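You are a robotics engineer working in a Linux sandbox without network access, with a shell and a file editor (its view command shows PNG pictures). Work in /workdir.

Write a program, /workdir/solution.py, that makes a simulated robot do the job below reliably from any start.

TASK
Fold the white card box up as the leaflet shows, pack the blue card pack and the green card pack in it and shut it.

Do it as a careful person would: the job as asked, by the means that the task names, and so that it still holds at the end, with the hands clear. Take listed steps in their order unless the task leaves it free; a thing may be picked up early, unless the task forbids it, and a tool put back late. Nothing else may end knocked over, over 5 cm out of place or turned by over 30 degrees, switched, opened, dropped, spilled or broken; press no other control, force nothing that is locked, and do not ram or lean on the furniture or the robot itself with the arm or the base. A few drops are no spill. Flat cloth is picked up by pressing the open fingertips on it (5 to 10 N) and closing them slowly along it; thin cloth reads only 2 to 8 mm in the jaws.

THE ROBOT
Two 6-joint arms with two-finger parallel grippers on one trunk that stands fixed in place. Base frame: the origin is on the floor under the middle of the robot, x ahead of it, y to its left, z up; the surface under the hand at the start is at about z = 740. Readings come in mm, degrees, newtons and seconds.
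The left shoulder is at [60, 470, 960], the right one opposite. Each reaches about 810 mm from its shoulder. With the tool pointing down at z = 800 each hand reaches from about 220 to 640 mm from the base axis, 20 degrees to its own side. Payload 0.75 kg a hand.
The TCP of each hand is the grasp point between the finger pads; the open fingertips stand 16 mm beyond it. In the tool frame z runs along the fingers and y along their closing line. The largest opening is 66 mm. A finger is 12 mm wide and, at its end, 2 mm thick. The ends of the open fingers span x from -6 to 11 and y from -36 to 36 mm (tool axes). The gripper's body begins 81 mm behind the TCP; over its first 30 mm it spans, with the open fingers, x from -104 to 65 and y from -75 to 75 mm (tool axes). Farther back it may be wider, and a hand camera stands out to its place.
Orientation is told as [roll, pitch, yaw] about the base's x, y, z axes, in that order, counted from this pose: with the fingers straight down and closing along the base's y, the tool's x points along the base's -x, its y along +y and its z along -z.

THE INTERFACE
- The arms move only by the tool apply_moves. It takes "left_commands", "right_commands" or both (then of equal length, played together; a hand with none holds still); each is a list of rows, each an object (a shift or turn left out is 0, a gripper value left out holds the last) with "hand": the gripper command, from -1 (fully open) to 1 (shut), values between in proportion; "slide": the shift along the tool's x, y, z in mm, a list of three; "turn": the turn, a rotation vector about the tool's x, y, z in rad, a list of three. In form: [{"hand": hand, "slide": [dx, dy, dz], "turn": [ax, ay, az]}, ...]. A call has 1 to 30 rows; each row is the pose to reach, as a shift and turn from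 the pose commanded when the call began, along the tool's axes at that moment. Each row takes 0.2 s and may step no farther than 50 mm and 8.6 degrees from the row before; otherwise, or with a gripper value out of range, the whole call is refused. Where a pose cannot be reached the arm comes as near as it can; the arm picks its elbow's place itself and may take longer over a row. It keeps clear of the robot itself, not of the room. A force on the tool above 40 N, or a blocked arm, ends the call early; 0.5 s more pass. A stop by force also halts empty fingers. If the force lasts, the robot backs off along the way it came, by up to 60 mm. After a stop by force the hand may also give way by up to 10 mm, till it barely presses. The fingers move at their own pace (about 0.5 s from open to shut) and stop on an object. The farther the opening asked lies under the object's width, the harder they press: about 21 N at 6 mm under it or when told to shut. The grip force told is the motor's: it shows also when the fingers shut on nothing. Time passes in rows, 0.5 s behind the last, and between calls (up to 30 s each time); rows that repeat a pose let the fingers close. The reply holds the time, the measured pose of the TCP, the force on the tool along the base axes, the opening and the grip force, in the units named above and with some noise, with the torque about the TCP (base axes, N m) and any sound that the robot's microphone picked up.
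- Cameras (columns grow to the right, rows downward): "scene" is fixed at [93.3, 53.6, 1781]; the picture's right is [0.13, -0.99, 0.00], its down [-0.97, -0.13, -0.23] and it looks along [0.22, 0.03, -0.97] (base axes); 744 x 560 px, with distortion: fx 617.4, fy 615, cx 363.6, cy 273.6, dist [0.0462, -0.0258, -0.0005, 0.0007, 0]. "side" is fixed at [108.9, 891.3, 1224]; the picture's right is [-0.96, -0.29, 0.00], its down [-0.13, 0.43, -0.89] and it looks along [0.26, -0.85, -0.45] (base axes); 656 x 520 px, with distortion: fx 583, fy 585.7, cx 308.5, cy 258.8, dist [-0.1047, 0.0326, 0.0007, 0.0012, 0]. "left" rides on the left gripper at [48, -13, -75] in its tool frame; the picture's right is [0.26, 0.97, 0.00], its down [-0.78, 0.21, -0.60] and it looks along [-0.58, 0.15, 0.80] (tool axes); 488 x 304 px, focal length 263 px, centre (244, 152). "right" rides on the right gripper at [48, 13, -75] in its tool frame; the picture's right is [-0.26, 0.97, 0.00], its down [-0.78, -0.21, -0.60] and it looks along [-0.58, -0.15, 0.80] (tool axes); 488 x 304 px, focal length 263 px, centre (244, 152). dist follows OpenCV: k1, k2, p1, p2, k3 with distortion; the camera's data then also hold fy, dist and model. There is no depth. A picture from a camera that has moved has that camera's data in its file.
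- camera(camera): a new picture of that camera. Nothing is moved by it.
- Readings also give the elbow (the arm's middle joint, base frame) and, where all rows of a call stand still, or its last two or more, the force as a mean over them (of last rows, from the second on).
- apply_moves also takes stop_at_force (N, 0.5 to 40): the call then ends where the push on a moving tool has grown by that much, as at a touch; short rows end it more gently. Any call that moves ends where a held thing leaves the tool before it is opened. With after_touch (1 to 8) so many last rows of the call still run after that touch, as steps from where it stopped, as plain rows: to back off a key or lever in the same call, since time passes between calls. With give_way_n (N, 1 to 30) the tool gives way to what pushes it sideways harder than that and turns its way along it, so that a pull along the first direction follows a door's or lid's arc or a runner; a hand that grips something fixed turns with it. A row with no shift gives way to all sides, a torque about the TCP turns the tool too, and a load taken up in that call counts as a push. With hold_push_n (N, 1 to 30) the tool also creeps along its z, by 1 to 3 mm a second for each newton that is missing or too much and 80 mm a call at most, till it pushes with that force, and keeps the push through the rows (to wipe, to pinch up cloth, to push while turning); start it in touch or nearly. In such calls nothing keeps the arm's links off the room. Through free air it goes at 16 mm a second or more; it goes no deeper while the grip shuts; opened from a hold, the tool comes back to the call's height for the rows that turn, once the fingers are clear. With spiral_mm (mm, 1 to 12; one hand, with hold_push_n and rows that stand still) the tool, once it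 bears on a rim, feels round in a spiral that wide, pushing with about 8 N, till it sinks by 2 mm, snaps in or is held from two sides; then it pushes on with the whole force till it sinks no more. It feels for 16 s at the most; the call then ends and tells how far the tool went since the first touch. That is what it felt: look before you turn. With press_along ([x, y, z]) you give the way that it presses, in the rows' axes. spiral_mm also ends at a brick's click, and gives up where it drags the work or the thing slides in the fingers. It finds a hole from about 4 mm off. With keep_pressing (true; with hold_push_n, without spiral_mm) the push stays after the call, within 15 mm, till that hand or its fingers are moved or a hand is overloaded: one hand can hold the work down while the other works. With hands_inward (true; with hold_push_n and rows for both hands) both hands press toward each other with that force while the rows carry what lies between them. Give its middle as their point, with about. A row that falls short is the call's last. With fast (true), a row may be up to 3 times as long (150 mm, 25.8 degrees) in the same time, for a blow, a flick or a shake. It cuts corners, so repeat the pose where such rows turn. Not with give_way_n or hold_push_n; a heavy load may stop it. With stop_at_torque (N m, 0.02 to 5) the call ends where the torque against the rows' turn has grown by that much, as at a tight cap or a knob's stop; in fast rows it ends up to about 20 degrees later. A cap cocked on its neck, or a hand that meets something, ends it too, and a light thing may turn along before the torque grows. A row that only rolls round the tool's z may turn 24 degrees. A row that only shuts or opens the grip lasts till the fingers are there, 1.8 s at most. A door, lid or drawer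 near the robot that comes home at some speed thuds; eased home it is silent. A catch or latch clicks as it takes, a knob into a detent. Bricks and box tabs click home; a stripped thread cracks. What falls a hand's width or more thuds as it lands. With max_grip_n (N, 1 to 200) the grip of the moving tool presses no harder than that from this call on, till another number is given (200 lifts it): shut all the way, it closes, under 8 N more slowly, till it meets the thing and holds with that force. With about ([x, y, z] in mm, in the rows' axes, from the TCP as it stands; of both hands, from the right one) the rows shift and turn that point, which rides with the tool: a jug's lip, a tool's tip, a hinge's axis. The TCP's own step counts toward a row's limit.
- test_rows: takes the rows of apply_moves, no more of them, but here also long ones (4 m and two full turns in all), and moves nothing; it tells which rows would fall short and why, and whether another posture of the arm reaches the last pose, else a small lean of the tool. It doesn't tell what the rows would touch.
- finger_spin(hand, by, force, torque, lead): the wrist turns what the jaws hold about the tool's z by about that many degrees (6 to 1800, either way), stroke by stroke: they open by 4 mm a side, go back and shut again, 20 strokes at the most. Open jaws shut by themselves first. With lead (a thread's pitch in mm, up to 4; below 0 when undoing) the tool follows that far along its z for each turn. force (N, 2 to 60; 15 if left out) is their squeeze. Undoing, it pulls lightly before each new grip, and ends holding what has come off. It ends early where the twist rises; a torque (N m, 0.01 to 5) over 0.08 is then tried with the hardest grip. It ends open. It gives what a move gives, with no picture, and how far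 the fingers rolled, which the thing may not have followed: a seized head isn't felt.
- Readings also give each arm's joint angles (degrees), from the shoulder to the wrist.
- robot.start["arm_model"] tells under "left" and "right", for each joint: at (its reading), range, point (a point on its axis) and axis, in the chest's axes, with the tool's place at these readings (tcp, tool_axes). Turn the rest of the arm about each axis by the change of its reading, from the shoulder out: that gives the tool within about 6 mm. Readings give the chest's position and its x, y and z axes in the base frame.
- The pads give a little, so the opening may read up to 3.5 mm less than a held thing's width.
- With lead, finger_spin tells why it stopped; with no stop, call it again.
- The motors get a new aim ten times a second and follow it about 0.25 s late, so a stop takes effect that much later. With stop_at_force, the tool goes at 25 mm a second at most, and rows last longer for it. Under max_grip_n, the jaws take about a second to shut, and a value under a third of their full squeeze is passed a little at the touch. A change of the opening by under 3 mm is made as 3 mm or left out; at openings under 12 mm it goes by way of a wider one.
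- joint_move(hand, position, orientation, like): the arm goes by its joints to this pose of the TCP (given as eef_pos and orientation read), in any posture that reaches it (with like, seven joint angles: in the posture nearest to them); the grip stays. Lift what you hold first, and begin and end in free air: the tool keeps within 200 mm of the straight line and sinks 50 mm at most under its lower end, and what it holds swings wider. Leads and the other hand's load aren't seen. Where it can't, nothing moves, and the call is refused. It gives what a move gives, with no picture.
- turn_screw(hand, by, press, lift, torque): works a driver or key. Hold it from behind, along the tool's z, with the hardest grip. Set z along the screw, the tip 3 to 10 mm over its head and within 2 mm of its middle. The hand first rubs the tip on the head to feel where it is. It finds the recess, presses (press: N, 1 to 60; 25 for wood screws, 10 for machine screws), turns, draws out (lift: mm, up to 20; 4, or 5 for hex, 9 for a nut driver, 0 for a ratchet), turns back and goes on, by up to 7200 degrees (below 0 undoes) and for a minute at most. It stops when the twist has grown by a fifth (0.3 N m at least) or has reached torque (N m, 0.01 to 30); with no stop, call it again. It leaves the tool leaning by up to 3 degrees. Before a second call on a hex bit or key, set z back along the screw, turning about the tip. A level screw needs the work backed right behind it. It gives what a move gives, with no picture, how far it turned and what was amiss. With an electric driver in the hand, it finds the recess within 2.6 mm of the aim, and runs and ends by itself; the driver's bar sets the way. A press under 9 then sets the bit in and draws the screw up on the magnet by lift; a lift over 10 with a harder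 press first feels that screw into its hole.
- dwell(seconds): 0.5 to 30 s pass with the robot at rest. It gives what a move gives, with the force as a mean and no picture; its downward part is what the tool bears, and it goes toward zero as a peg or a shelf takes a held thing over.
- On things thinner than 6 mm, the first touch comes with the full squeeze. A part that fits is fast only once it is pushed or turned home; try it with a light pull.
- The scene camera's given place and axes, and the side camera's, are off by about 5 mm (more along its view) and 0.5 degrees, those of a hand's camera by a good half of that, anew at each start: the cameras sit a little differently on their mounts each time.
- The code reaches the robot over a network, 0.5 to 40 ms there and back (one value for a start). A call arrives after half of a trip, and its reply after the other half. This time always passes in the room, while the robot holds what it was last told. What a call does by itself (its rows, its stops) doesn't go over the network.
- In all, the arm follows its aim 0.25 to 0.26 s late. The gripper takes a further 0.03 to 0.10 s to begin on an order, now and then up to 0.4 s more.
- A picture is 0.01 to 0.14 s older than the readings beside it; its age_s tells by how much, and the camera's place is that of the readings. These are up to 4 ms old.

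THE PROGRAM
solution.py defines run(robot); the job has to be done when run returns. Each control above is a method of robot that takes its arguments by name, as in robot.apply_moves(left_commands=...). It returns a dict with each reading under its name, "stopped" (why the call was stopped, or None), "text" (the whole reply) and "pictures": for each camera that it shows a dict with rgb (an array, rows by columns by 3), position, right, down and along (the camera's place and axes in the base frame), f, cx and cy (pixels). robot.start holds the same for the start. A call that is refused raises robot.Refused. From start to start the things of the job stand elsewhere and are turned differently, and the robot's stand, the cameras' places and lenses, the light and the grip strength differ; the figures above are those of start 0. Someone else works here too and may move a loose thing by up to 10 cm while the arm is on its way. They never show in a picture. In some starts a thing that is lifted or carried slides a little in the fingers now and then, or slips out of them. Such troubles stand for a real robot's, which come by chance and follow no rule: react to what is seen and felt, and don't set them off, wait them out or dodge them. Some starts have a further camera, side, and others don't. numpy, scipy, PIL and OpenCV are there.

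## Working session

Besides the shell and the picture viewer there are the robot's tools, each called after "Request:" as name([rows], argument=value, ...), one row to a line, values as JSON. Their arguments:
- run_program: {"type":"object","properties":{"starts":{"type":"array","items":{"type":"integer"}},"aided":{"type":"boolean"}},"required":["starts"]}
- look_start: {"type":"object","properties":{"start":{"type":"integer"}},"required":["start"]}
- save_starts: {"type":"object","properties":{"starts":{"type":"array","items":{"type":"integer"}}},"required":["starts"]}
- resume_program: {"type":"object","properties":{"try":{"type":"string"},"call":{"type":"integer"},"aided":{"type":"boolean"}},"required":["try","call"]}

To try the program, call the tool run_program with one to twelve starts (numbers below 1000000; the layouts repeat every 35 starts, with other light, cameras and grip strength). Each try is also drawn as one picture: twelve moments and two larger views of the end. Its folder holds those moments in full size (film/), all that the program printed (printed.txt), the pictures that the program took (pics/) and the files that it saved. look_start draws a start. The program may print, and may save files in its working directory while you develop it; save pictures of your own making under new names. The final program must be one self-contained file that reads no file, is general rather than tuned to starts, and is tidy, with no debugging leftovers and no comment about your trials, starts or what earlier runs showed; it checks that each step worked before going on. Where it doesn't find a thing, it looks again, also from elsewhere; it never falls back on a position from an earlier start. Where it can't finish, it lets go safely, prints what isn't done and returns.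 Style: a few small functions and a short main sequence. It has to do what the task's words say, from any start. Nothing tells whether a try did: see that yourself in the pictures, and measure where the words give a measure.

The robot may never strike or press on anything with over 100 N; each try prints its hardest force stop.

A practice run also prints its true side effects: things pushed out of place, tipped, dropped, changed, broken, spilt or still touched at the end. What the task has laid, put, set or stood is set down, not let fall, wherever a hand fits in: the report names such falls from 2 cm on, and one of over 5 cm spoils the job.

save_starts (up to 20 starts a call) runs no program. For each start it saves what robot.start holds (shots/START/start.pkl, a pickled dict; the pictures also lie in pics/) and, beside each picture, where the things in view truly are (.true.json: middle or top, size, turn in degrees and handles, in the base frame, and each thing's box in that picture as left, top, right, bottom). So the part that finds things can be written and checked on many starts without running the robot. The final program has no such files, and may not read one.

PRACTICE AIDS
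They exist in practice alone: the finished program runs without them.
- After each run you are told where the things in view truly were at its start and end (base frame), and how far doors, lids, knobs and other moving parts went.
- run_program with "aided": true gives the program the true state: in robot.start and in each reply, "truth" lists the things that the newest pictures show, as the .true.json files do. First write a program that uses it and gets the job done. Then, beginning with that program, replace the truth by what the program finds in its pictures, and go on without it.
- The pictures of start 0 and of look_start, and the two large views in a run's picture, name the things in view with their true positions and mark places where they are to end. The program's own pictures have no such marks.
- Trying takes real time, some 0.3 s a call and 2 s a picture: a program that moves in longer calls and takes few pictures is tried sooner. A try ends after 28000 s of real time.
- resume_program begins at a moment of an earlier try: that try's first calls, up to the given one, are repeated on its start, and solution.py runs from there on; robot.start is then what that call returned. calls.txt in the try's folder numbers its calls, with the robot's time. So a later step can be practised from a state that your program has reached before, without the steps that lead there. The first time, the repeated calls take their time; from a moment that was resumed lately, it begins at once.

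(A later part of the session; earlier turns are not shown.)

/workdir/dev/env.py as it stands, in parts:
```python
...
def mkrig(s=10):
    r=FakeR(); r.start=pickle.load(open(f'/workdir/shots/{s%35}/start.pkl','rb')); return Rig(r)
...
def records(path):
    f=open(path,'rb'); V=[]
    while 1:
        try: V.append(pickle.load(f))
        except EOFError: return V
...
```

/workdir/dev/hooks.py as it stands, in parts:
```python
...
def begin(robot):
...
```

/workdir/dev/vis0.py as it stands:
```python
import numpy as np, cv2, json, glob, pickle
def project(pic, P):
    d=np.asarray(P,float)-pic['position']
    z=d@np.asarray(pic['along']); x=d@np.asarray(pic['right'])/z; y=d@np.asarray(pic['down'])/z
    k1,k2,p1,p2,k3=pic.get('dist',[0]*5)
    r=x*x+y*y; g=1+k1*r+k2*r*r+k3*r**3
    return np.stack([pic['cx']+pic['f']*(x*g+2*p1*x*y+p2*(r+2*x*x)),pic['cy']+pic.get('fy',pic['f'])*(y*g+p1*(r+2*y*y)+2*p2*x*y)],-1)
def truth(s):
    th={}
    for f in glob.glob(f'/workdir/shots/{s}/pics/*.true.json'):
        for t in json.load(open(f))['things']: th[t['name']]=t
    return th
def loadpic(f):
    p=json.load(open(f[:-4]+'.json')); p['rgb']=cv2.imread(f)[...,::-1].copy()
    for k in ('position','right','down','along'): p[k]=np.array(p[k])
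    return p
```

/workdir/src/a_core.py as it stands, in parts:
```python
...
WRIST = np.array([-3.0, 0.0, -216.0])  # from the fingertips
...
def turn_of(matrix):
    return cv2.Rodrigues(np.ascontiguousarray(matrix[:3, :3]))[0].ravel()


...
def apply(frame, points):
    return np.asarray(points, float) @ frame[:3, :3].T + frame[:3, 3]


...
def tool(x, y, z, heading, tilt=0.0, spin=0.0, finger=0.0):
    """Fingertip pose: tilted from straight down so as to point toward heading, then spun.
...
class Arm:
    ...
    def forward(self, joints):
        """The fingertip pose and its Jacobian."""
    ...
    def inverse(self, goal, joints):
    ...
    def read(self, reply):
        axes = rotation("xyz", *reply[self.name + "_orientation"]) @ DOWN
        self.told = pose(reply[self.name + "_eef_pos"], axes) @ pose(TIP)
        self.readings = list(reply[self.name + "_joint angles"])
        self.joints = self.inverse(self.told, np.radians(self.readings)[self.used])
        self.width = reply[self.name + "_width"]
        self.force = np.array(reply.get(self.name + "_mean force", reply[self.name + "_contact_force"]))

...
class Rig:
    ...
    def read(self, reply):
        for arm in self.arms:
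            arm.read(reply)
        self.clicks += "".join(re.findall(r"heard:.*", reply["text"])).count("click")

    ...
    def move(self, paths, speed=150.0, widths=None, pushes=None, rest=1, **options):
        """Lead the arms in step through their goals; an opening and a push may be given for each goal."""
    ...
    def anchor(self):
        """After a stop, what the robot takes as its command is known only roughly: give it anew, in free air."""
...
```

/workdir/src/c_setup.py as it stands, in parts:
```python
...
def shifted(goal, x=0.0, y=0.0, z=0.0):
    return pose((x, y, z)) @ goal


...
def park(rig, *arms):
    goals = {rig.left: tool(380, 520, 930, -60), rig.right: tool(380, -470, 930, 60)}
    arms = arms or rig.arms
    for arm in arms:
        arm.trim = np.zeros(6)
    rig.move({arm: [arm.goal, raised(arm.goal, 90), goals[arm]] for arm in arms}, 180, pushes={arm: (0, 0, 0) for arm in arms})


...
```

```bash
cd /workdir && for f in dev/hooks.py dev/x7.py dev/build.sh dev/log.sh dev/tr.py dev/dry.py tmp/d6.py tmp/tab.py dev/env.py dev/mont.py; do echo "#### $f"; cat $f; done
```

```text
#### dev/hooks.py


# ================================================================ development hooks
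import pickle, glob, os, json
np.set_printoptions(suppress=True, precision=1, linewidth=220)
SH = {'white card box': 'box', 'wall top': 'rim', 'front wall': 'F', 'inner wall': 'in', 'right front ear': 'eFF', 'left front ear': 'eNF', 'right back ear': 'eFB', 'left back ear': 'eNB',
      'lid': 'lid', 'right side': 'SF', 'left side': 'SN', 'back wall': 'B', 'right lid wing': 'wF', 'left lid wing': 'wN', 'lid flap': 'flap'}
ORDER = 'SF SN eFF eNF eFB eNB F rim in B lid wF wN flap'.split()
TRUTH = {}
def note(*a):
    with open('log.txt', 'a') as f: print(*a, file=f)
def boxpts(x0, x1, y0, y1, z0, z1, d=8):
    g = np.stack(np.meshgrid(*[np.linspace(a, b, int((b - a) / d) + 2) for a, b in ((x0, x1), (y0, y1), (z0, z1))]), -1).reshape(-1, 3)
    return g[((g == [x0, y0, z0]) | (g == [x1, y1, z1])).any(1)]
BODY = np.concatenate([boxpts(-33, 35, -75, 75, -108, -76), boxpts(-108, -58, -22, 22, -143, -95), boxpts(-58, 22, -16, 16, -135, -108), boxpts(-30, 30, -38, 38, -200, -130)]) - TIP
def hand_points(arm, width):
    s = 13 if arm.name == 'right' else -13
    P = [BODY, boxpts(42, 66, s - 11, s + 13, -95, -69) - TIP]
    for z in np.arange(0, 93, 4.0):
        x0, x1 = np.interp(z, [0, 66, 75, 92], [-4.8, -28, -20, -20]), np.interp(z, [0, 26, 55, 64, 75, 92], [4.9, 10.3, 19, 28, 20, 20])
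        y0, y1 = 0.09 * min(z, 70), np.interp(z, [0, 26, 50, 70], [1.5, 12.2, 21, 25])
        for sg in (1, -1): P.append([(x, sg * (width / 2 + y), -z) for x in np.linspace(x0, x1, 5) for y in (y0, (y0 + y1) / 2, y1)])
    return np.concatenate(P)
def clearance(rig, poses=None, widths=None):
    from scipy.spatial import cKDTree
    P = [apply(poses[i] if poses else a.pose, hand_points(a, widths[i] if widths else a.width)) for i, a in enumerate(rig.arms)]
    out = {'hands': cKDTree(P[0]).query(P[1])[0].min()}
    for p, n in zip(P, 'LR'):
        out[n + 'plate'] = np.hypot(np.maximum(p[:, 0] - 176, 0), np.maximum(np.abs(p[:, 2] - 808) - 26, 0)).min()
        out[n + 'leaf'] = np.maximum((495 - p[:, 0]) * 0.81 + (p[:, 2] - 740) * 0.59, -115 - p[:, 1]).min()
        out[n + 'table'] = p[:len(BODY) + 60, 2].min() - 740
    return out
class Spy:
    def __init__(s, robot): s.r = robot; s.start = robot.start; s.Refused = robot.Refused; s.t = robot.start.get('t', 0); s.n = 0; s.seen = {}; s.take(robot.start)
    def take(s, r):
        if 't' in r: s.t = r['t']; s.seen = {}; s.last = {k: v for k, v in r.items() if k not in ('pictures', 'truth')}
        for t in r.get('truth', []):
            k = SH.get(t['name'].replace('white card box ', ''), t['name']); TRUTH[k] = s.seen[k] = t
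    def __getattr__(s, name):
        def call(**kw):
            r = getattr(s.r, name)(**kw); s.n += 1; s.take(r)
            if name != 'camera':
                extra = [l for l in r['text'].split('\n') if not l.startswith(('t:', 'left_', 'right_', 'chest', 'stops so')) and 'joints allow' not in l]
                if extra: note('   !! call', s.n, str(extra)[:330])
            return r
        return call
def angles(rig):
    s = rig.robot.seen; o = ''
    if 'box' in s: o = 'box%s %.0f t%.0f ' % (np.array(s['box']['centre']).astype(int), s['box']['yaw'], s['box'].get('tilt', 0))
    return o + ' '.join('%s=%.0f' % (k, s[k]['now']) for k in ORDER if k in s and abs(s[k]['now']) > 0.9)
def show(rig, tag, *arms, cams=(), frame=None):
    for c in cams:
        if c in rig.mounts: rig.look(c)
    F = np.linalg.inv(frame) if frame is not None else pose((0, 0, -740))
    o = '%d %s' % (rig.robot.n, tag)
    for a in arms:
        o += ' %s%s e%s F%s w%.0f' % (a.name[0].upper(), (F @ a.pose)[:3, 3], F[:3, :3] @ (a.pose - a.goal)[:3, 3], a.force.round().astype(int), a.width)
    note(o, '|', angles(rig))
_send = Rig.send
def send(rig, *a):
    ok = _send(rig, *a)
    c = {k: int(v) for k, v in clearance(rig).items() if v < 8}
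    if c: note('   near', rig.robot.n, c)
    with open('trace.pkl', 'ab') as f:
        pickle.dump(dict(n=rig.robot.n, t=rig.robot.t, truth=dict(rig.robot.seen), moved=[x.name for x in a[0]], **{x.name: {k: getattr(x, k) for k in 'joints zero goal_joints drag trim push force width goal pose command'.split()} for x in rig.arms}), f)
    return ok
Rig.send = send
_look = Rig.look
def look(rig, name):
    v = _look(rig, name); v.n = rig.robot.n
    with open('views.pkl', 'ab') as f:
        pickle.dump(dict(n=v.n, name=name, frame=v.frame, carrier=v.carrier, truth=dict(rig.robot.seen), arms=[(a.joints + a.zero, a.width) for a in rig.arms]), f)
    return v
Rig.look = look
def checkpoint(rig, tag, **extra):
    r = rig.robot.dwell(seconds=0.5)
    d = dict(arms=[dict(a.__dict__) for a in rig.arms], mounts=rig.mounts, fixed=rig.fixed_cameras, extra=extra, n=rig.robot.n, truth=TRUTH, more={k: v for k, v in rig.__dict__.items() if k not in ('robot', 'arms', 'left', 'right')})
    pickle.dump(d, open('cp_%.1f_%.1f_%.1f.pkl' % (r['t'], r['left_eef_pos'][0], r['right_eef_pos'][0]), 'wb'))
    note('CHECKPOINT', tag, 'call', rig.robot.n, 't', r['t'])
def begin(robot):
    spy = Spy(robot); r = robot.start
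    if r['t'] == 0: return Rig(spy), None
    key = lambda f: np.abs(np.array(os.path.basename(f)[3:-4].split('_'), float) - (r['t'], r['left_eef_pos'][0], r['right_eef_pos'][0])).sum()
    f = min(sorted(glob.glob('/workdir/runs/*/cp_*.pkl'), reverse=True), key=key); d = pickle.load(open(f, 'rb')); note('resumed', f, key(f))
    rig = Rig.__new__(Rig); rig.clicks = 0; rig.adrift = False; rig.__dict__.update(d['more']); rig.robot = spy; spy.n = d['n']
    for k, v in d['truth'].items(): TRUTH.setdefault(k, v)
    rig.left, rig.right = rig.arms = Arm.__new__(Arm), Arm.__new__(Arm)
    for a, s in zip(rig.arms, d['arms']): a.opening = OPEN; a.__dict__.update(s); a.read(r)
    return rig, d['extra']
def true_place(rig):
    b = TRUTH['box']; ys = [b['yaw']]
    if 'B' in rig.robot.seen: ys.append(np.degrees(np.arctan2(TRUTH['B']['axis'][1], TRUTH['B']['axis'][0])))
    return np.array([b['centre'][0], b['centre'][1], np.mean(ys)]) + getattr(rig, 'offset', 0)
LONG = dict(SF='far side', SN='near side', eFF='far front ear', eNF='near front ear', eFB='far back ear', eNB='near back ear', F='front', rim='rim', B='back', lid='lid', wF='far wing', wN='near wing', flap='flap'); LONG['in'] = 'inner'
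def true_observe(rig, box, *a, **k):
    park(rig); rig.anchor(); show(rig, 'observe', cams=['scene', 'side'])
    box.place = true_place(rig)
    box.angles.update({LONG[k]: t['now'] for k, t in TRUTH.items() if k in LONG})
def true_pack(rig, colour):
    rig.look('scene'); t = TRUTH[colour + ' card pack']; return (*t['centre'][:2], t['yaw']) + rig.offset
#### dev/x7.py
observe = true_observe; find_pack = true_pack
def pack_both(rig, box):
    carry_tray(rig, box, HOME)
    for arm, colour, x in ((rig.right, 'blue', 32), (rig.left, 'green', -32)):
        for k in range(3):
            try: pick_pack(rig, arm, colour); put_pack(rig, arm, box.frame @ tool(x, 8, CARD + 4, facing(arm))); break
            except Failed as e: note(e)
            finally: rig.adrift = True; observe(rig, box)
def aside(rig, box):
    pick_pack(rig, rig.right, 'blue'); put_pack(rig, rig.right, tool(440, -345, TABLE_Z + 4, 0))
STEPS = [('aside', aside), ('far', raise_side, 1), ('near', raise_side, -1), ('home', slide_box, HOME), ('back ears', fold_ears, 1), ('front ears', fold_ears, -1),
         ('front', raise_front), ('roll', roll_front), ('square', square_ears), ('back', fold_back), ('far wing', fold_wing, 1), ('near wing', fold_wing, -1), ('flap', fold_flap), ('pack', pack_both), ('shut', shut_lid)]
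def run(robot):
    rig, st = begin(robot); L, R = rig.arms
    if st is None:
        park(rig); views = [rig.look(n) for n in rig.fixed_cameras]
        place = calibrate(rig, fit_blank(views, find_blank(views)))
        rig.offset = place - true_place(rig); rig.offset[2] = 0; note('offset', rig.offset); st = dict(place=place, next=0)
        checkpoint(rig, 'calibrated', **st)
    box = Box(st['place']); box.place = true_place(rig)
    try:
        if 'next' not in st: tuck_flap(rig, box); observe(rig, box)
        for i in range(st.get('next', 99), min(len(STEPS), st.get('next', 99) + COUNT)):
            STEPS[i][1](rig, box, *STEPS[i][2:]); observe(rig, box)
            checkpoint(rig, STEPS[i][0], place=box.place, next=i + 1)
        rig.robot.dwell(seconds=30); show(rig, 'end')
    except Failed as e:
        note('FAILED', e); show(rig, 'failed', *rig.arms, frame=box.frame, cams=['side', 'scene'])
#### dev/build.sh
#!/bin/bash
# dev/build.sh experiment.py [number of steps]
cd /workdir; (cat src/[a-y]_*.py dev/hooks.py $1; echo "COUNT = ${2:-99}") > solution.py; python3 -m py_compile solution.py
#### dev/log.sh
#!/bin/bash
# log of a run, naming each angle only where it changed
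cd /workdir; python3 - "$@" <<'P'
import sys,glob,re
runs=sorted(glob.glob('runs/*')); last=runs[-1][5:8]
pat=sys.argv[1] if len(sys.argv)>1 else ''
keep=sys.argv[2] if len(sys.argv)>2 else '.'
for r in [r for r in runs if (r[5:8]==last and r.endswith('start'+pat if pat else '')) or (pat and r.endswith('/'+pat))]:
    print('=====',r); seen={}
    def f(m):
        k,v=m[1],int(m[2]); o=seen.get(k,0)
        if abs(v-o)<2: return ''
        seen[k]=v; return m[0]
    def g(m):
        v=[int(x) for x in re.findall(r'-?\d+',m[0])]; o=seen.get('box',[0]*5)
        if max(abs(a-b) for a,b in zip(v,o))<2: return ''
        seen['box']=v; return m[0]
    for l in open(r+'/log.txt'):
        if re.search(keep,l): print(re.sub(r' +',' ',re.sub(r'box\[[^\]]*\] \S+ t\d+',g,re.sub(r' (\w+)=(-?\d+)',f,l.rstrip()))))
P
#### dev/tr.py
exec(open('/workdir/dev/env.py').read())
a0,a1=int(sys.argv[1]),int(sys.argv[2]); run=sys.argv[3] if len(sys.argv)>3 else lastrun()
rig=mkrig(10)
for d in records(run+'/trace.pkl'):
    if a0<=d['n']<=a1:
        for a in d['moved']:
            x=d[a]; print(d['n'],a[0],x['pose'][:3,3],'e',(x['pose']-x['goal'])[:3,3],'F',x['force'],'q',np.degrees(x['joints']).round(),'trim',np.degrees(x['trim']),'dq',np.degrees(x['joints']+x['zero']-x['goal_joints']), int(clearance(rig,[d[k]['pose'] for k in ('left','right')],[d[k]['width'] for k in ('left','right')])['hands']))
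#### dev/dry.py
# exec this; then call the steps with rig, box.  Prints worst reach/clearance between show() calls
exec(open('/workdir/dev/env.py').read())
rig=mkrig(10); L,R=rig.arms
rig.robot.n=0; rig.wait=lambda s: None
Q={'left':[], 'right':[]}; W={}
_cf=Arm.command_for
def cf(a,goal,push):
    prev=a.goal_joints; c=_cf(a,goal,push); f=a.forward(a.goal_joints)[0]
    Q[a.name].append((goal,np.linalg.norm((f-goal)[:3,3]),np.degrees(np.abs(a.goal_joints-prev).max()),np.degrees(np.minimum(a.goal_joints-a.limits[0],a.limits[1]-a.goal_joints).min()),
      np.linalg.norm(apply(c,(-3,0,-216))-a.points[1]), abs(np.degrees(a.goal_joints[4])))); return c
Arm.command_for=cf
NOW={a.name:(a.goal,66) for a in rig.arms}
def low(k,v): W[k]=min(W.get(k,1e9),v)
def dsend(rig,steps,options):
    rig.clicks+=0.3
    n=len(next(iter(steps.values()))); W['rows']=W.get('rows',0)+n+2.5
    for i in range(n):
        for a,rows in steps.items():
            sp=pose(TIP)@np.linalg.inv(a.command)@rows[i][0]@pose(-TIP); low('step',50-np.linalg.norm(sp[:3,3])+7); low('turn',8.6-np.degrees(np.linalg.norm(turn_of(sp)))+11.5); a.command=rows[i][0]
            if Q[a.name]:
                g,e,dj,lim,reach,wr=Q[a.name].pop(0); NOW[a.name]=(g,rows[i][1]); N=a.name[0].upper()
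                low(N+'ik',12.5-e); low(N+'jump',32-dj); low(N+'limit',lim); low(N+'reach',606-reach); low(N+'wrist',wr)
        for k,v in clearance(rig,[NOW[a.name][0] for a in rig.arms],[NOW[a.name][1] for a in rig.arms]).items(): low(k,v)
    for a,rows in steps.items(): a.opening=rows[-1][1]; a.width=a.opening or 55; a.joints=a.goal_joints
    return True
Rig.send=dsend
def show(rig,tag,*a,**k):
    W.pop('rows',0); bad={k:int(v) for k,v in W.items() if v<12}; W.clear()
    if bad: print('   ',tag,bad)
def observe(rig,box,*a,**k): show(rig,'..'); park(rig); show(rig,'parked')
TRAY=[None]
def checkpoint(*a,**k): pass
_clear=clearance
def clearance(rig,poses,widths):
    out=_clear(rig,poses,widths)
    if TRAY[0] is not None:
        for a,p,w in zip(rig.arms,poses,widths):
            q=np.abs(apply(np.linalg.inv(TRAY[0].frame)@p,hand_points(a,w)))
            d=q[:,:2]-(86.4,71); ring=np.where((d<0).all(1),-d.max(1),np.linalg.norm(np.maximum(d,0),axis=1))
            out[a.name[0].upper()+'tray']=np.hypot(np.maximum(ring-2,0),np.maximum(q[:,2]-60,0)).min()
    return out
TRUTH['B']={'now':30}
#### tmp/d6.py
exec(open('/workdir/dev/dry.py').read())
_o=observe
exec(open('/workdir/dev/x7.py').read())
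def observe(rig,box):
    if TARGET: box.place=np.array(TARGET.pop(),float)
    _o(rig,box)
TARGET=[]
def wrap(f):
    def g(rig,box,place): TARGET[:]=[place]; f(rig,box,place); TARGET.clear()
    return g
slide_box=wrap(slide_box); carry_tray=wrap(carry_tray)
rig.robot.last={'left_gripper_force':0,'right_gripper_force':0}; note=lambda *a:None
s=int(sys.argv[1]); T=truth(s)
find_pack=lambda rig,c:(*T[c+' card pack']['centre'][:2],T[c+' card pack']['yaw'])
box=Box((*T['white card box']['centre'][:2],T['white card box']['yaw'])); park(rig)
for st in STEPS:
    print(st[0]); globals()[st[1].__name__](rig,box,*st[2:]); observe(rig,box)
    if st[0]=='aside': T['blue card pack'].update(centre=(440,-345),yaw=0)
#### tmp/tab.py
import pickle,sys,numpy as np
def recs(f):
    with open(f,'rb') as h:
        while True:
            try: yield pickle.load(h)
            except EOFError: return
for a in sys.argv[1:]:
    run,n0,n1=a.split(':'); print(run)
    for r in recs('runs/%s/trace.pkl'%run):
        t=r['truth']
        if int(n0)<=r['n']<=int(n1) and all(k in t for k in ('F','rim','in')):
            F,R,I=[t[k]['now'] for k in ('F','rim','in')]
            A=np.radians(np.cumsum([F,R,I])); Ls=np.array([58,6.8,58.4])
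            print('  ',r['n'],F,R,I,'tab y %.2f z %.2f'%(-74.1-Ls@np.cos(A),1.35+Ls@np.sin(A)),'w',r['right']['width'])
#### dev/env.py
import sys,pickle,time,glob,os; sys.path.insert(0,'/workdir/dev')
from vis0 import truth, loadpic
from kin import load
for _f in sorted(glob.glob('/workdir/src/[a-y]_*.py'))+['/workdir/dev/hooks.py']: exec(compile(open(_f).read(),_f,'exec'))
note=print
class FakeR: pass
def mkrig(s=10):
    r=FakeR(); r.start=pickle.load(open(f'/workdir/shots/{s%35}/start.pkl','rb')); return Rig(r)
def lastrun(k=1): return sorted(glob.glob('/workdir/runs/*'))[-k]
def records(path):
    f=open(path,'rb'); V=[]
    while 1:
        try: V.append(pickle.load(f))
        except EOFError: return V
def run_views(run):
    V=records(run+'/views.pkl'); F=[f for f in sorted(glob.glob(run+'/pics/*.png')) if not os.path.basename(f).startswith('000')]
    out=[]
    for d,f in zip(V,F):
        v=View(loadpic(f),d['name'],None,np.zeros(6)); v.frame=d['frame']; v.carrier=d['carrier']; v.d=d; v.file=f; out.append(v)
    return out
#### dev/mont.py
import sys, cv2, numpy as np
def mont(files, out, cols=3, scale=1.0, crop=None):
    ims=[]
    for f in files:
        im=cv2.imread(f)
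        if im is None: continue
        if crop: im=im[crop[1]:crop[3],crop[0]:crop[2]]
        im=cv2.resize(im,None,fx=scale,fy=scale,interpolation=cv2.INTER_AREA if scale<1 else cv2.INTER_CUBIC)
        cv2.putText(im,'/'.join(f.split('/')[-3:]).replace('/pics',''),(3,14),0,0.45,(0,255,255),1)
        ims.append(im)
    h=max(i.shape[0] for i in ims); w=max(i.shape[1] for i in ims)
    rows=(len(ims)+cols-1)//cols
    M=np.zeros((rows*h,cols*w,3),np.uint8)
    for k,i in enumerate(ims):
        M[(k//cols)*h:(k//cols)*h+i.shape[0],(k%cols)*w:(k%cols)*w+i.shape[1]]=i
    cv2.imwrite(out,M)
if __name__=='__main__':
    mont(sys.argv[4:],sys.argv[1],int(sys.argv[2]),float(sys.argv[3]))
```

```bash
cd /workdir && tail -40 runs/045_start0/log.txt | cut -c1-330; python3 dev/tr.py 350 362; ls runs/045_start0; sed -n 350,362p runs/045_start0/calls.txt | cut -c1-300
```

```text
358 observe | box[353  -6 741] 1 t0 F=90 rim=94 in=85 wF=90 wN=88 flap=67
363 at pack L[418.1 425.3   2.3] e[-1.2  0.9 -1.7] F[0 0 1] w66 | box[353  -6 741] 1 t0 eFB=90 eNB=94 B=8 wF=90 wN=88 flap=67
364 gripped L[418.4 425.6   2.3] e[-0.9  1.1 -1.7] F[0 0 2] w55 | box[353  -6 741] 1 t0 eFB=90 eNB=94 B=8 wF=90 wN=88 flap=67
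12.2
369 over spot L[323.9  -4.8  20.8] e[-1.3  0.4  0.1] F[ 3 -6 -3] w55 | box[ 379 -326  741] 25 t0 SF=90 SN=91 eFB=90 eNB=94 F=90 rim=94 in=85 B=8 wF=90 wN=88 flap=67
370 set L[323.   -2.7   4.6] e[-2.2  2.5 -2.1] F[-1  2  0] w55 | box[ 379 -326  741] 25 t0 SF=90 SN=91 eFB=90 eNB=94 F=90 rim=94 in=85 B=8 wF=90 wN=88 flap=67
373 put | box[ 379 -326  741] 25 t0 SF=90 SN=91 eFB=90 eNB=94 F=90 rim=94 in=85 B=8 wF=90 wN=88 flap=67
[('blue card pack', [406.0, -312.0, 751.0], 115.0, 0), ('green card pack', [319.0, -3.0, 748.0], -88.0, 0)]
378 observe | box[ 379 -326  741] 25 t0 SF=90 SN=91 eFB=90 eNB=94 F=90 rim=94 in=85 B=8 wN=88
381 observe | box[ 379 -326  741] 25 t0 SF=90 SN=91 eFB=90 eNB=94 F=90 rim=94 in=85 B=8 wN=88
CHECKPOINT pack call 382 t 927.5
384 side taken R[81.3 -8.4 25.3] e[-5.1  1.6 -6.7] F[0 0 2] w2 | box[ 378 -328  741] 25 t0 SF=90 SN=91 eFB=90 eNB=94 F=90 rim=94 in=85 B=8 wF=90
   !! call 385 ["left hand out of reach, approached as far as the arm can: row 23 (row 23: the arm would meet the robot's body; short by 21.0 mm and 0.0 degrees)"]
   near 385 {'Lplate': 0}
   near 386 {'Lplate': 0}
387 lifted R[69.2 -9.6 71.3] e[-3.7  0.4 -7.2] F[ 4  1 -3] w2 | box[ 375 -331  767] 26 t14 SF=90 SN=91 eFB=90 eNB=94 F=90 rim=94 in=85 B=8 wF=90 wN=88 flap=67
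   near 388 {'Lplate': 0}
   near 389 {'Lplate': 0}
389 under L[ 15.4 262.5  42.9] e[-4.6  5.5 33.9] F[-1  3  2] w24 R[ 81.  -10.2  25.1] e[-5.4 -0.2 -6.9] F[-2 -1 19] w2 | box[ 378 -332  742] 26 t0 SF=90 SN=91 eFB=90 eNB=94 F=90 rim=94 in=85 B=16 wF=90 wN=88 flap=67
   near 390 {'Lplate': 0}
   near 391 {'Lplate': 0}
   near 392 {'Lplate': 1}
393 over L[ 17.8 220.6 133.7] e[-2.2  2.2 31. ] F[ 0  0 -1] w24 | box[ 374 -330  741] 25 t0 SF=90 SN=91 eFB=90 eNB=94 F=90 rim=94 in=85 B=41 lid=4 wF=90 wN=88 flap=67
   !! call 394 ["left hand out of reach, approached as far as the arm can: row 3 (row 3: the arm can't take that pose from this posture; short by 8.0 mm and 0.0 degrees)"]
394 over L[ 21.5 199.2 156. ] e[  1.5  80.4 -12.4] F[-1  4  1] w24 | box[ 375 -329  741] 24 t0 SF=90 SN=91 eFB=90 eNB=94 F=90 rim=94 in=85 B=46 lid=5 wF=90 wN=88 flap=68
395 over L[ 26.8 151.8 191.7] e[ 6.8 83.5 19. ] F[-1  4  2] w24 | box[ 377 -329  741] 23 t0 SF=90 SN=91 eFB=90 eNB=94 F=90 rim=94 in=85 B=55 lid=11 wF=90 wN=88 flap=72
396 spun L[  8.8 159.8 102.2] e[ 8.8 76.5  3.5] F[-1  0  0] w21 | box[ 376 -328  741] 24 t0 SF=90 SN=91 eFB=90 eNB=94 F=90 rim=94 in=85 B=5 lid=2 wF=90 wN=88 flap=67
397 lid L[ -9.7 160.5 112.2] e[-9.7 86.5 31.3] F[ 1 -3 -2] w58 R[ -1.9 -72.4  23. ] e[-1.9  6.6 -5. ] F[ 4 -1 -3] w66 | box[ 375 -322  741] 25 t0 SF=90 SN=91 eFB=90 eNB=94 F=90 rim=94 in=85 B=5 lid=2 wF=90 wN=88 flap=67
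398 lid L[-10.7 156.9 120.9] e[-10.7 102.3  57.2] F[ 0 -1 -1] w58 R[ -1.9 -72.4  23. ] e[-1.9  6.6 -5. ] F[ 4 -1 -2] w66 | box[ 375 -322  741] 25 t0 SF=90 SN=91 eFB=90 eNB=94 F=90 rim=94 in=85 B=5 lid=2 wF=90 wN=88 flap=67
400 lid over L[-10.7 156.9 120.9] e[-10.7 102.3  57.2] F[ 0  0 -1] w58 | box[ 375 -322  741] 26 t0 SF=90 SN=91 eFB=90 eNB=94 F=90 rim=94 in=85 B=5 lid=2 wF=90 wN=88 flap=67
CHECKPOINT lid over call 401 t 974.3
402 right up R[ 17.  -71.1 129.4] e[-3.   1.4 -6.8] F[ 4  0 -2] w40 L[  0.3 157.  120.3] e[  0.3 102.4  56.6] F[ 0  2 -2] w58 | box[ 375 -322  741] 26 t0 SF=90 SN=91 eFB=90 eNB=94 F=90 rim=94 in=85 B=5 lid=2 wF=90 wN=88 flap=67
403 tuck R[ 16.7 -71.3 100.6] e[-3.3  0.7 -5.7] F[1 0 1] w40 L[  0.3 156.9 120.4] e[  0.3 102.3  56.7] F[ 0  1 -1] w58 | box[ 375 -322  741] 26 t0 SF=90 SN=91 eFB=90 eNB=94 F=90 rim=94 in=85 B=5 lid=2 wF=90 wN=88 flap=67
404 tuck R[ 18.1 -58.9  93.6] e[-1.9  5.6 -5.5] F[1 0 1] w40 L[ -3.9 156.8 122.4] e[ -3.9 102.2  58.6] F[0 0 0] w58 | box[ 375 -322  741] 26 t0 SF=90 SN=91 eFB=90 eNB=94 F=90 rim=94 in=85 B=5 lid=2 wF=90 wN=88 flap=67
405 tuck R[ 18.6 -45.2  88.9] e[-1.4  9.7 -6. ] F[2 0 0] w40 L[ -8.5 156.9 123.3] e[ -8.5 102.3  59.6] F[ 0  1 -1] w58 | box[ 375 -322  741] 26 t0 SF=90 SN=91 eFB=90 eNB=94 F=90 rim=94 in=85 B=5 lid=2 wF=90 wN=88 flap=67
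406 tuck R[ 19.2 -48.1  73.9] e[-0.8 11.2 -5.1] F[-3  0  1] w40 L[-12.4 155.7 123.8] e[-12.4 101.1  60.1] F[ 1 -3 -1] w58 | box[ 375 -322  741] 26 t0 SF=90 SN=91 eFB=90 eNB=94 F=90 rim=94 in=85 B=5 lid=2 wF=90 wN=88 flap=67
407 tuck R[ 19.2 -51.4  60.8] e[-0.8 11.4 -4.4] F[-3  0  1] w40 L[-12.4 155.7 123.8] e[-12.4 101.1  60.1] F[ 1 -3 -1] w58 | box[ 375 -322  741] 26 t0 SF=90 SN=91 eFB=90 eNB=94 F=90 rim=94 in=85 B=5 lid=2 wF=90 wN=88 flap=67
409 released R[ 11.5 -76.  113.8] e[-2.2  0.3 -6.3] F[ 0  1 -2] w40 | box[ 378 -337  741] 24 t0 SF=90 SN=91 eFB=90 eNB=94 F=90 rim=94 in=85 B=6 lid=2 wF=90 wN=88 flap=67
410 down R[ 17.7 -42.7  57. ] e[-2.3  1.3 -5.2] F[-2  0  1] w40 | box[ 378 -337  741] 24 t0 SF=90 SN=91 eFB=90 eNB=94 F=90 rim=94 in=85 B=6 lid=2 wF=90 wN=88 flap=67
411 press R[ 16.5 -43.9  52.6] e[-3.5  0.1 -9.7] F[-1  0  2] w40 | box[ 378 -337  741] 24 t0 SF=90 SN=91 eFB=90 eNB=94 F=90 rim=94 in=85 B=6 lid=2 wF=90 wN=88 flap=67
350 r [386.7  -5.2 748.4] e [-1.6 -1.6  1.7] F [-2.8 -3.7  9.4] q [ 55.  59.  49.   3.  72. -31.] trim [0. 0. 0. 0. 0. 0.] dq [ 0.1 -0.3  0.2 -0.2  0.5 -0.2] 336
351 r [386.1  -5.6 743.5] e [-2.2 -2.  -3.2] F [-3.5 -5.2  1. ] q [ 55.  60.  49.   3.  72. -31.] trim [0. 0. 0. 0. 0. 0.] dq [ 0.1  0.3  0.1 -0.1  0.4  0.1] 338
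352 r [387.5  -4.4 821.9] e [-0.8 -0.8 -3.1] F [-0.4 -0.5 -1.4] q [ 55.  54.  45.   3.  81. -31.] trim [0. 0. 0. 0. 0. 0.] dq [ 0.   0.4 -0.2 -0.1  0.3 -0.2] 312
354 l [379.6 519.6 932.6] e [-0.4 -0.4  2.6] F [ 0.6  0.  -1.8] q [ -9.  -2. 115.  -3.  71. -71.] trim [0. 0. 0. 0. 0. 0.] dq [-0.5 -0.5  0.1  0.9  0.1 -0.8] 776
354 r [ 377.6 -468.6  931.1] e [-2.4  1.4  1.1] F [ 0.7 -0.6 -2.3] q [ -0.  -4. 116.   4.  68. -56.] trim [0. 0. 0. 0. 0. 0.] dq [-0.3 -0.5  0.4  0.8  0.2 -0.7] 776
360 l [414.2 425.4 763. ] e [-5.1  1.  -5. ] F [-0.6  0.4  2. ] q [  8.  24. 117.  -4.  43. -47.] trim [0. 0. 0. 0. 0. 0.] dq [ 0.1  0.5  0.6 -0.3 -0.3  0.4] 698
361 l [418.  423.8 766.1] e [-1.3 -0.7 -1.9] F [-0.1 -0.4 -2.8] q [  8.  24. 117.  -4.  44. -48.] trim [-0.  -0.1 -0.3  0.2  0.1 -0.3] dq [ 0.   0.4 -0.2  0.3  0.4 -0.2] 697
362 l [419.2 423.8 767.4] e [-0.1 -0.6 -0.6] F [ 3.8 -0.1 -1.8] q [  8.  23. 117.  -4.  44. -48.] trim [-0.  -0.5 -0.3 -0.  -0.1 -0.2] dq [-0.   0.2 -0.1  0.3  0.1 -0.3] 697
calls.txt
cp_599.1_369.9_378.8.pkl
cp_655.7_369.6_379.9.pkl
cp_734.6_370.2_378.8.pkl
cp_810.7_369.9_378.2.pkl
cp_856.7_368.9_378.1.pkl
cp_927.5_367.6_378.8.pkl
cp_974.3_308.1_426.7.pkl
film
film.png
log.txt
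pics
printed.txt
solution.py
trace.pkl
views.pkl
350 888.7 s apply_moves
351 889.9 s apply_moves
352 891.6 s apply_moves
353 891.7 s camera
354 895.7 s apply_moves
355 896.5 s joint_move
356 897.2 s joint_move
357 897.2 s camera
358 897.3 s camera
359 897.3 s camera
360 899.9 s apply_moves
361 900.8 s apply_moves
362 901.8 s apply_moves
```

```bash
cd /workdir && python3 - <<'P'
exec(open('dev/env.py').read())
for d in records('runs/045_start0/trace.pkl'):
    if 363<=d['n']<=384:
        t=d['truth']
        print(d['n'],[ (a[0],d[a]['pose'][:3,3],(d[a]['pose']-d[a]['goal'])[:3,3]) for a in d['moved']], t.get('box',{}).get('centre'), {k:t[k]['now'] for k in ('B','lid','flap') if k in t})
P
sed -n 374,384p runs/045_start0/calls.txt
```

```text
363 [('l', array([418.1, 425.3, 742.3]), array([-1.2,  0.9, -1.7]))] [353.0, -6.0, 741.0] {'B': 7.8, 'lid': -0.4, 'flap': 66.9}
364 [('l', array([418.4, 425.6, 742.3]), array([-0.9,  1.1, -1.7]))] [353.0, -6.0, 741.0] {'B': 7.8, 'lid': -0.4, 'flap': 66.9}
365 [('l', array([321.6,  -0.2, 751.1]), array([-3.5,  4.9, -9.6]))] [379.0, -323.0, 741.0] {'B': 5.9, 'lid': -0.6, 'flap': 67.0}
366 [('l', array([323.1,  -0.4, 752.1]), array([-2. ,  4.7, -8.6]))] [379.0, -323.0, 741.0] {'B': 5.9, 'lid': -0.6, 'flap': 67.0}
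367 [('l', array([326.2,  -4.4, 758.9]), array([ 1. ,  0.7, -1.8]))] [379.0, -326.0, 741.0] {'B': 7.8, 'lid': -0.6, 'flap': 67.0}
368 [('l', array([326.8,  -5. , 759.2]), array([ 1.7,  0.1, -1.5]))] [379.0, -326.0, 741.0] {'B': 8.0, 'lid': -0.6, 'flap': 67.0}
369 [('l', array([323.9,  -4.8, 760.8]), array([-1.3,  0.4,  0.1]))] [379.0, -326.0, 741.0] {'B': 8.0, 'lid': -0.6, 'flap': 67.0}
370 [('l', array([323. ,  -2.7, 744.6]), array([-2.2,  2.5, -2.1]))] [379.0, -326.0, 741.0] {'B': 8.1, 'lid': -0.6, 'flap': 67.0}
371 [('l', array([323.6,  -3.9, 745.5]), array([-1.6,  1.2, -1.2]))] [379.0, -326.0, 741.0] {'B': 8.1, 'lid': -0.6, 'flap': 67.0}
372 [('l', array([324.4,  -6.7, 828. ]), array([-0.7, -1.6,  3. ]))] [379.0, -326.0, 741.0] {'B': 8.1, 'lid': -0.6, 'flap': 67.0}
374 [('l', array([377.7, 520.8, 924.7]), array([-2.3,  0.8, -5.3])), ('r', array([ 377.9, -470.6,  931.6]), array([-2.1, -0.6,  1.6]))] [379.0, -326.0, 741.0] {'B': 8.1, 'lid': -0.6}
379 [('l', array([377.7, 520.8, 925.1]), array([-2.3,  0.8, -4.9])), ('r', array([ 377.9, -470.7,  931.6]), array([-2.1, -0.7,  1.6]))] [379.0, -326.0, 741.0] {'B': 8.1, 'lid': -0.6}
383 [('r', array([ 460.7, -306.5,  765.5]), array([-5.2, -1.2, -6.5]))] [379.0, -326.0, 741.0] {'B': 8.1, 'lid': -0.6}
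384 [('r', array([ 460.6, -305.9,  765.3]), array([-5.3, -0.7, -6.7]))] [378.0, -328.0, 741.0] {'B': 8.0, 'lid': -0.7}
374 923.4 s apply_moves
375 924.2 s joint_move
376 924.9 s joint_move
377 924.9 s camera
378 925.0 s camera
379 926.4 s apply_moves
380 926.4 s camera
381 926.4 s camera
382 927.5 s dwell
383 930.8 s apply_moves
384 932.5 s apply_moves
```

View /workdir/runs/045_start0/film.png

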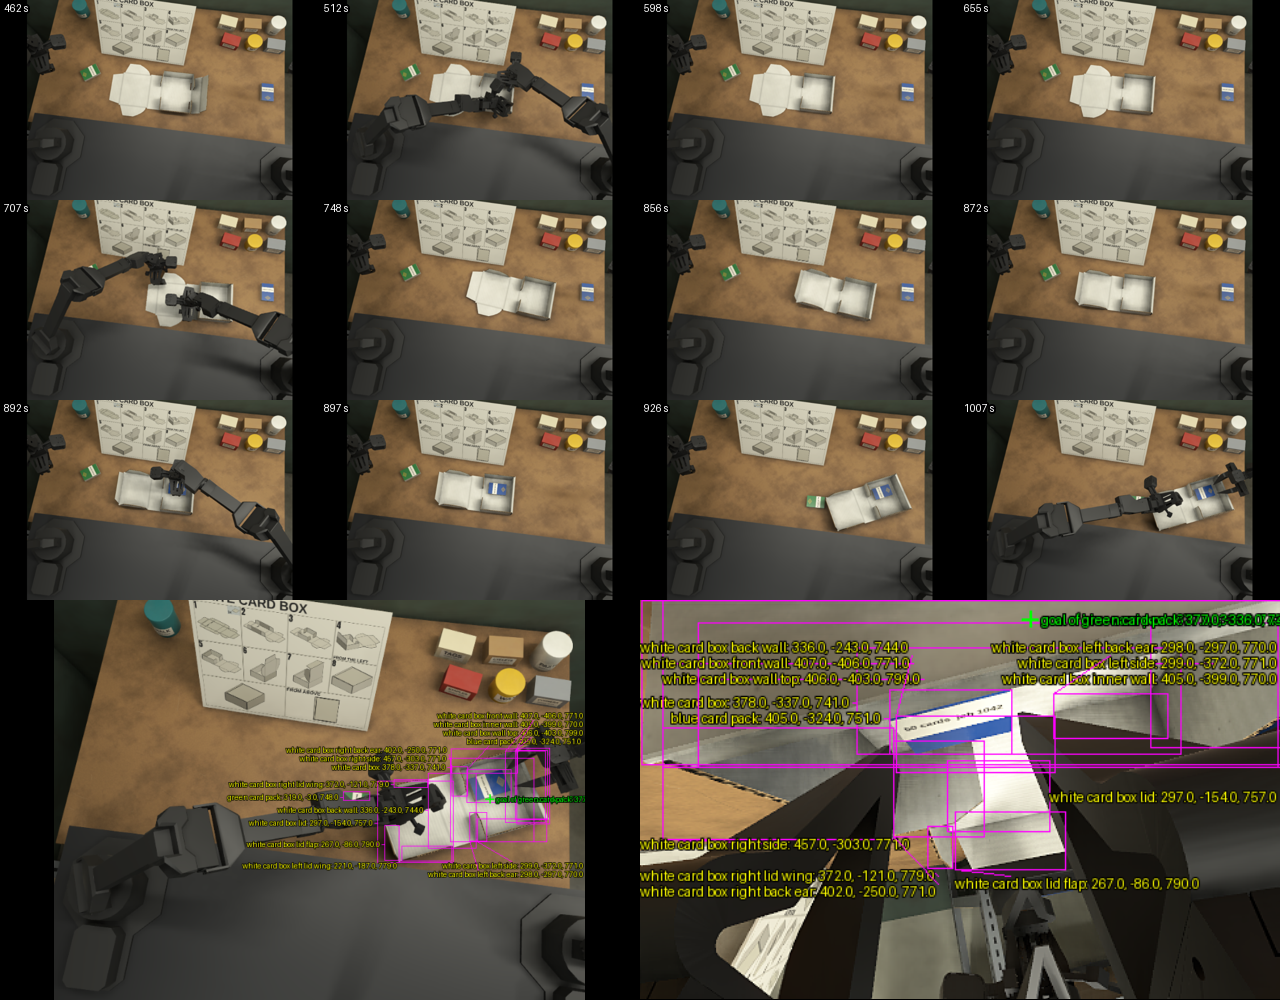

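```bash
cd /workdir && python3 - <<'P'
exec(open('dev/env.py').read())
rig=mkrig(0)
D={d['n']:d for d in records('runs/045_start0/trace.pkl')}
for a,arm in zip(('left','right'),rig.arms):
    print(a)
    for n,d in D.items():
        x=d[a]
        if abs(abs(x['goal'][1,3])-495)<30 and x['goal'][2,3]>925 and a in d['moved']:
            told=arm.forward(x['joints'])[0]
            print(n,'told-cmd',(told-x['command'])[:3,3],np.degrees(turn_of(told@np.linalg.inv(x['command']))).round(2).tolist(),'e',(x['pose']-x['goal'])[:3,3])
x=D[354]['left']; E=rig.left.forward(x['joints'])[0]@np.linalg.inv(x['command'])
for n in (360,365): g=D[n]['left']['goal']; print((E@g-g)[:3,3], (D[n]['left']['pose']-g)[:3,3])
x=D[354]['right']; E=rig.right.forward(x['joints'])[0]@np.linalg.inv(x['command'])
for n in (383,): g=D[n]['right']['goal']; print((E@g-g)[:3,3], (D[n]['right']['pose']-g)[:3,3])
P
```

```text
left
232 told-cmd [-1.3 -4.  -0.6] [-0.84, -0.19, -0.11] e [ 0.3 -2.9 -0.5]
251 told-cmd [-1.6 -3.1 -1.8] [-0.85, 0.03, 0.1] e [-0.  -2.  -1.8]
259 told-cmd [-1.6 -3.1 -1.8] [-0.85, 0.03, 0.1] e [-0.  -2.  -1.7]
281 told-cmd [-1.5 -3.3 -6. ] [-1.41, 0.79, 0.06] e [ 0.8 -2.   2. ]
290 told-cmd [-1.5 -3.3 -5.9] [-1.41, 0.79, 0.06] e [ 0.8 -2.   2.1]
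312 told-cmd [-1.3 -2.8 -1.7] [-0.98, -0.15, 0.2] e [ 0.4 -1.6 -1.6]
331 told-cmd [-2.6 -2.9 -6.7] [-1.38, 0.93, -0.14] e [-0.3 -1.6  1.3]
339 told-cmd [-2.8 -1.7 -5.4] [-1.06, 0.77, -0.15] e [-0.5 -0.4  2.5]
354 told-cmd [-2.7 -1.7 -5.3] [-1.06, 0.77, -0.15] e [-0.4 -0.4  2.6]
374 told-cmd [-3.8 -0.2 -5.1] [-0.18, 0.71, 0.03] e [-2.3  0.8 -5.3]
379 told-cmd [-3.9 -0.2 -4.7] [-0.14, 0.84, 0.04] e [-2.3  0.8 -4.9]
right
232 told-cmd [-4.3  2.3 -4.3] [0.99, 0.5, -0.05] e [-2.5  1.6 -0.7]
251 told-cmd [ 1.3  2.5 -3.5] [1.27, 0.47, -0.34] e [-1.2  1.8  0.1]
259 told-cmd [-4.9  3.1 -7.5] [1.13, 1.24, -0.04] e [-2.9  2.3  0.1]
281 told-cmd [-3.9  3.2 -1.2] [1.11, 0.19, 0.05] e [-2.3  2.4 -0.4]
290 told-cmd [-4.3  3.7 -7.5] [1.19, 1.32, -0.03] e [-2.3  2.9  0. ]
312 told-cmd [-4.9  2.1 -6.5] [1.05, 1.31, -0.24] e [-2.9  1.4  1.1]
331 told-cmd [-5.1  2.1 -7.5] [1.25, 1.42, -0.13] e [-3.1  1.3  0. ]
339 told-cmd [ 1.2  2.8 -4.4] [1.23, 0.26, -0.05] e [-1.3  2.1 -0.8]
354 told-cmd [-4.5  2.2 -6.5] [0.85, 1.22, 0.05] e [-2.4  1.4  1.1]
374 told-cmd [-4.3  0.2 -6.2] [0.12, 1.24, 0.12] e [-2.1 -0.6  1.6]
379 told-cmd [-4.3  0.1 -6.2] [0.12, 1.24, 0.12] e [-2.1 -0.7  1.6]
[-5.2 -4.9 -3.9] [-5.1  1.  -5. ]
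[-6.4 -4.8  5.3] [-3.5  4.9 -9.6]
[-8.2  4.7 -6. ] [-5.2 -1.2 -6.5]
```

```bash
cd /workdir && cat > dev/x8.py <<'P'
def run(robot):
    rig, st = begin(robot); L, R = rig.arms
    park(rig); rig.adrift = True; rig.anchor()
    g = np.random.default_rng(1)
    for k in range(45):
        s = g.uniform(-260, 300); goals = {}
        for a, sg in ((L, 1), (R, -1)):
            while True:
                t = tool(g.uniform(290, 420), s + sg * 190, g.uniform(790, 850), -sg * g.uniform(70, 100), g.uniform(0, 60), g.choice([0, 0, 0, 45, -45]))
                q = a.inverse(t, a.goal_joints)
                if np.linalg.norm(apply(t, WRIST) - a.points[1]) < 595 and abs(q[4]) > 0.2 and np.abs(a.forward(q)[0] - t).max() < 1: break
                if g.random() < 0.02: s *= 0.9
            goals[a] = t
        rig.move(goals, 150, rest=2)
        rig.move({a: shifted(t, *g.uniform(-20, 20, 3)) for a, t in goals.items()}, 40, rest=2)
P
dev/build.sh dev/x8.py
```

```text
(no output)
```

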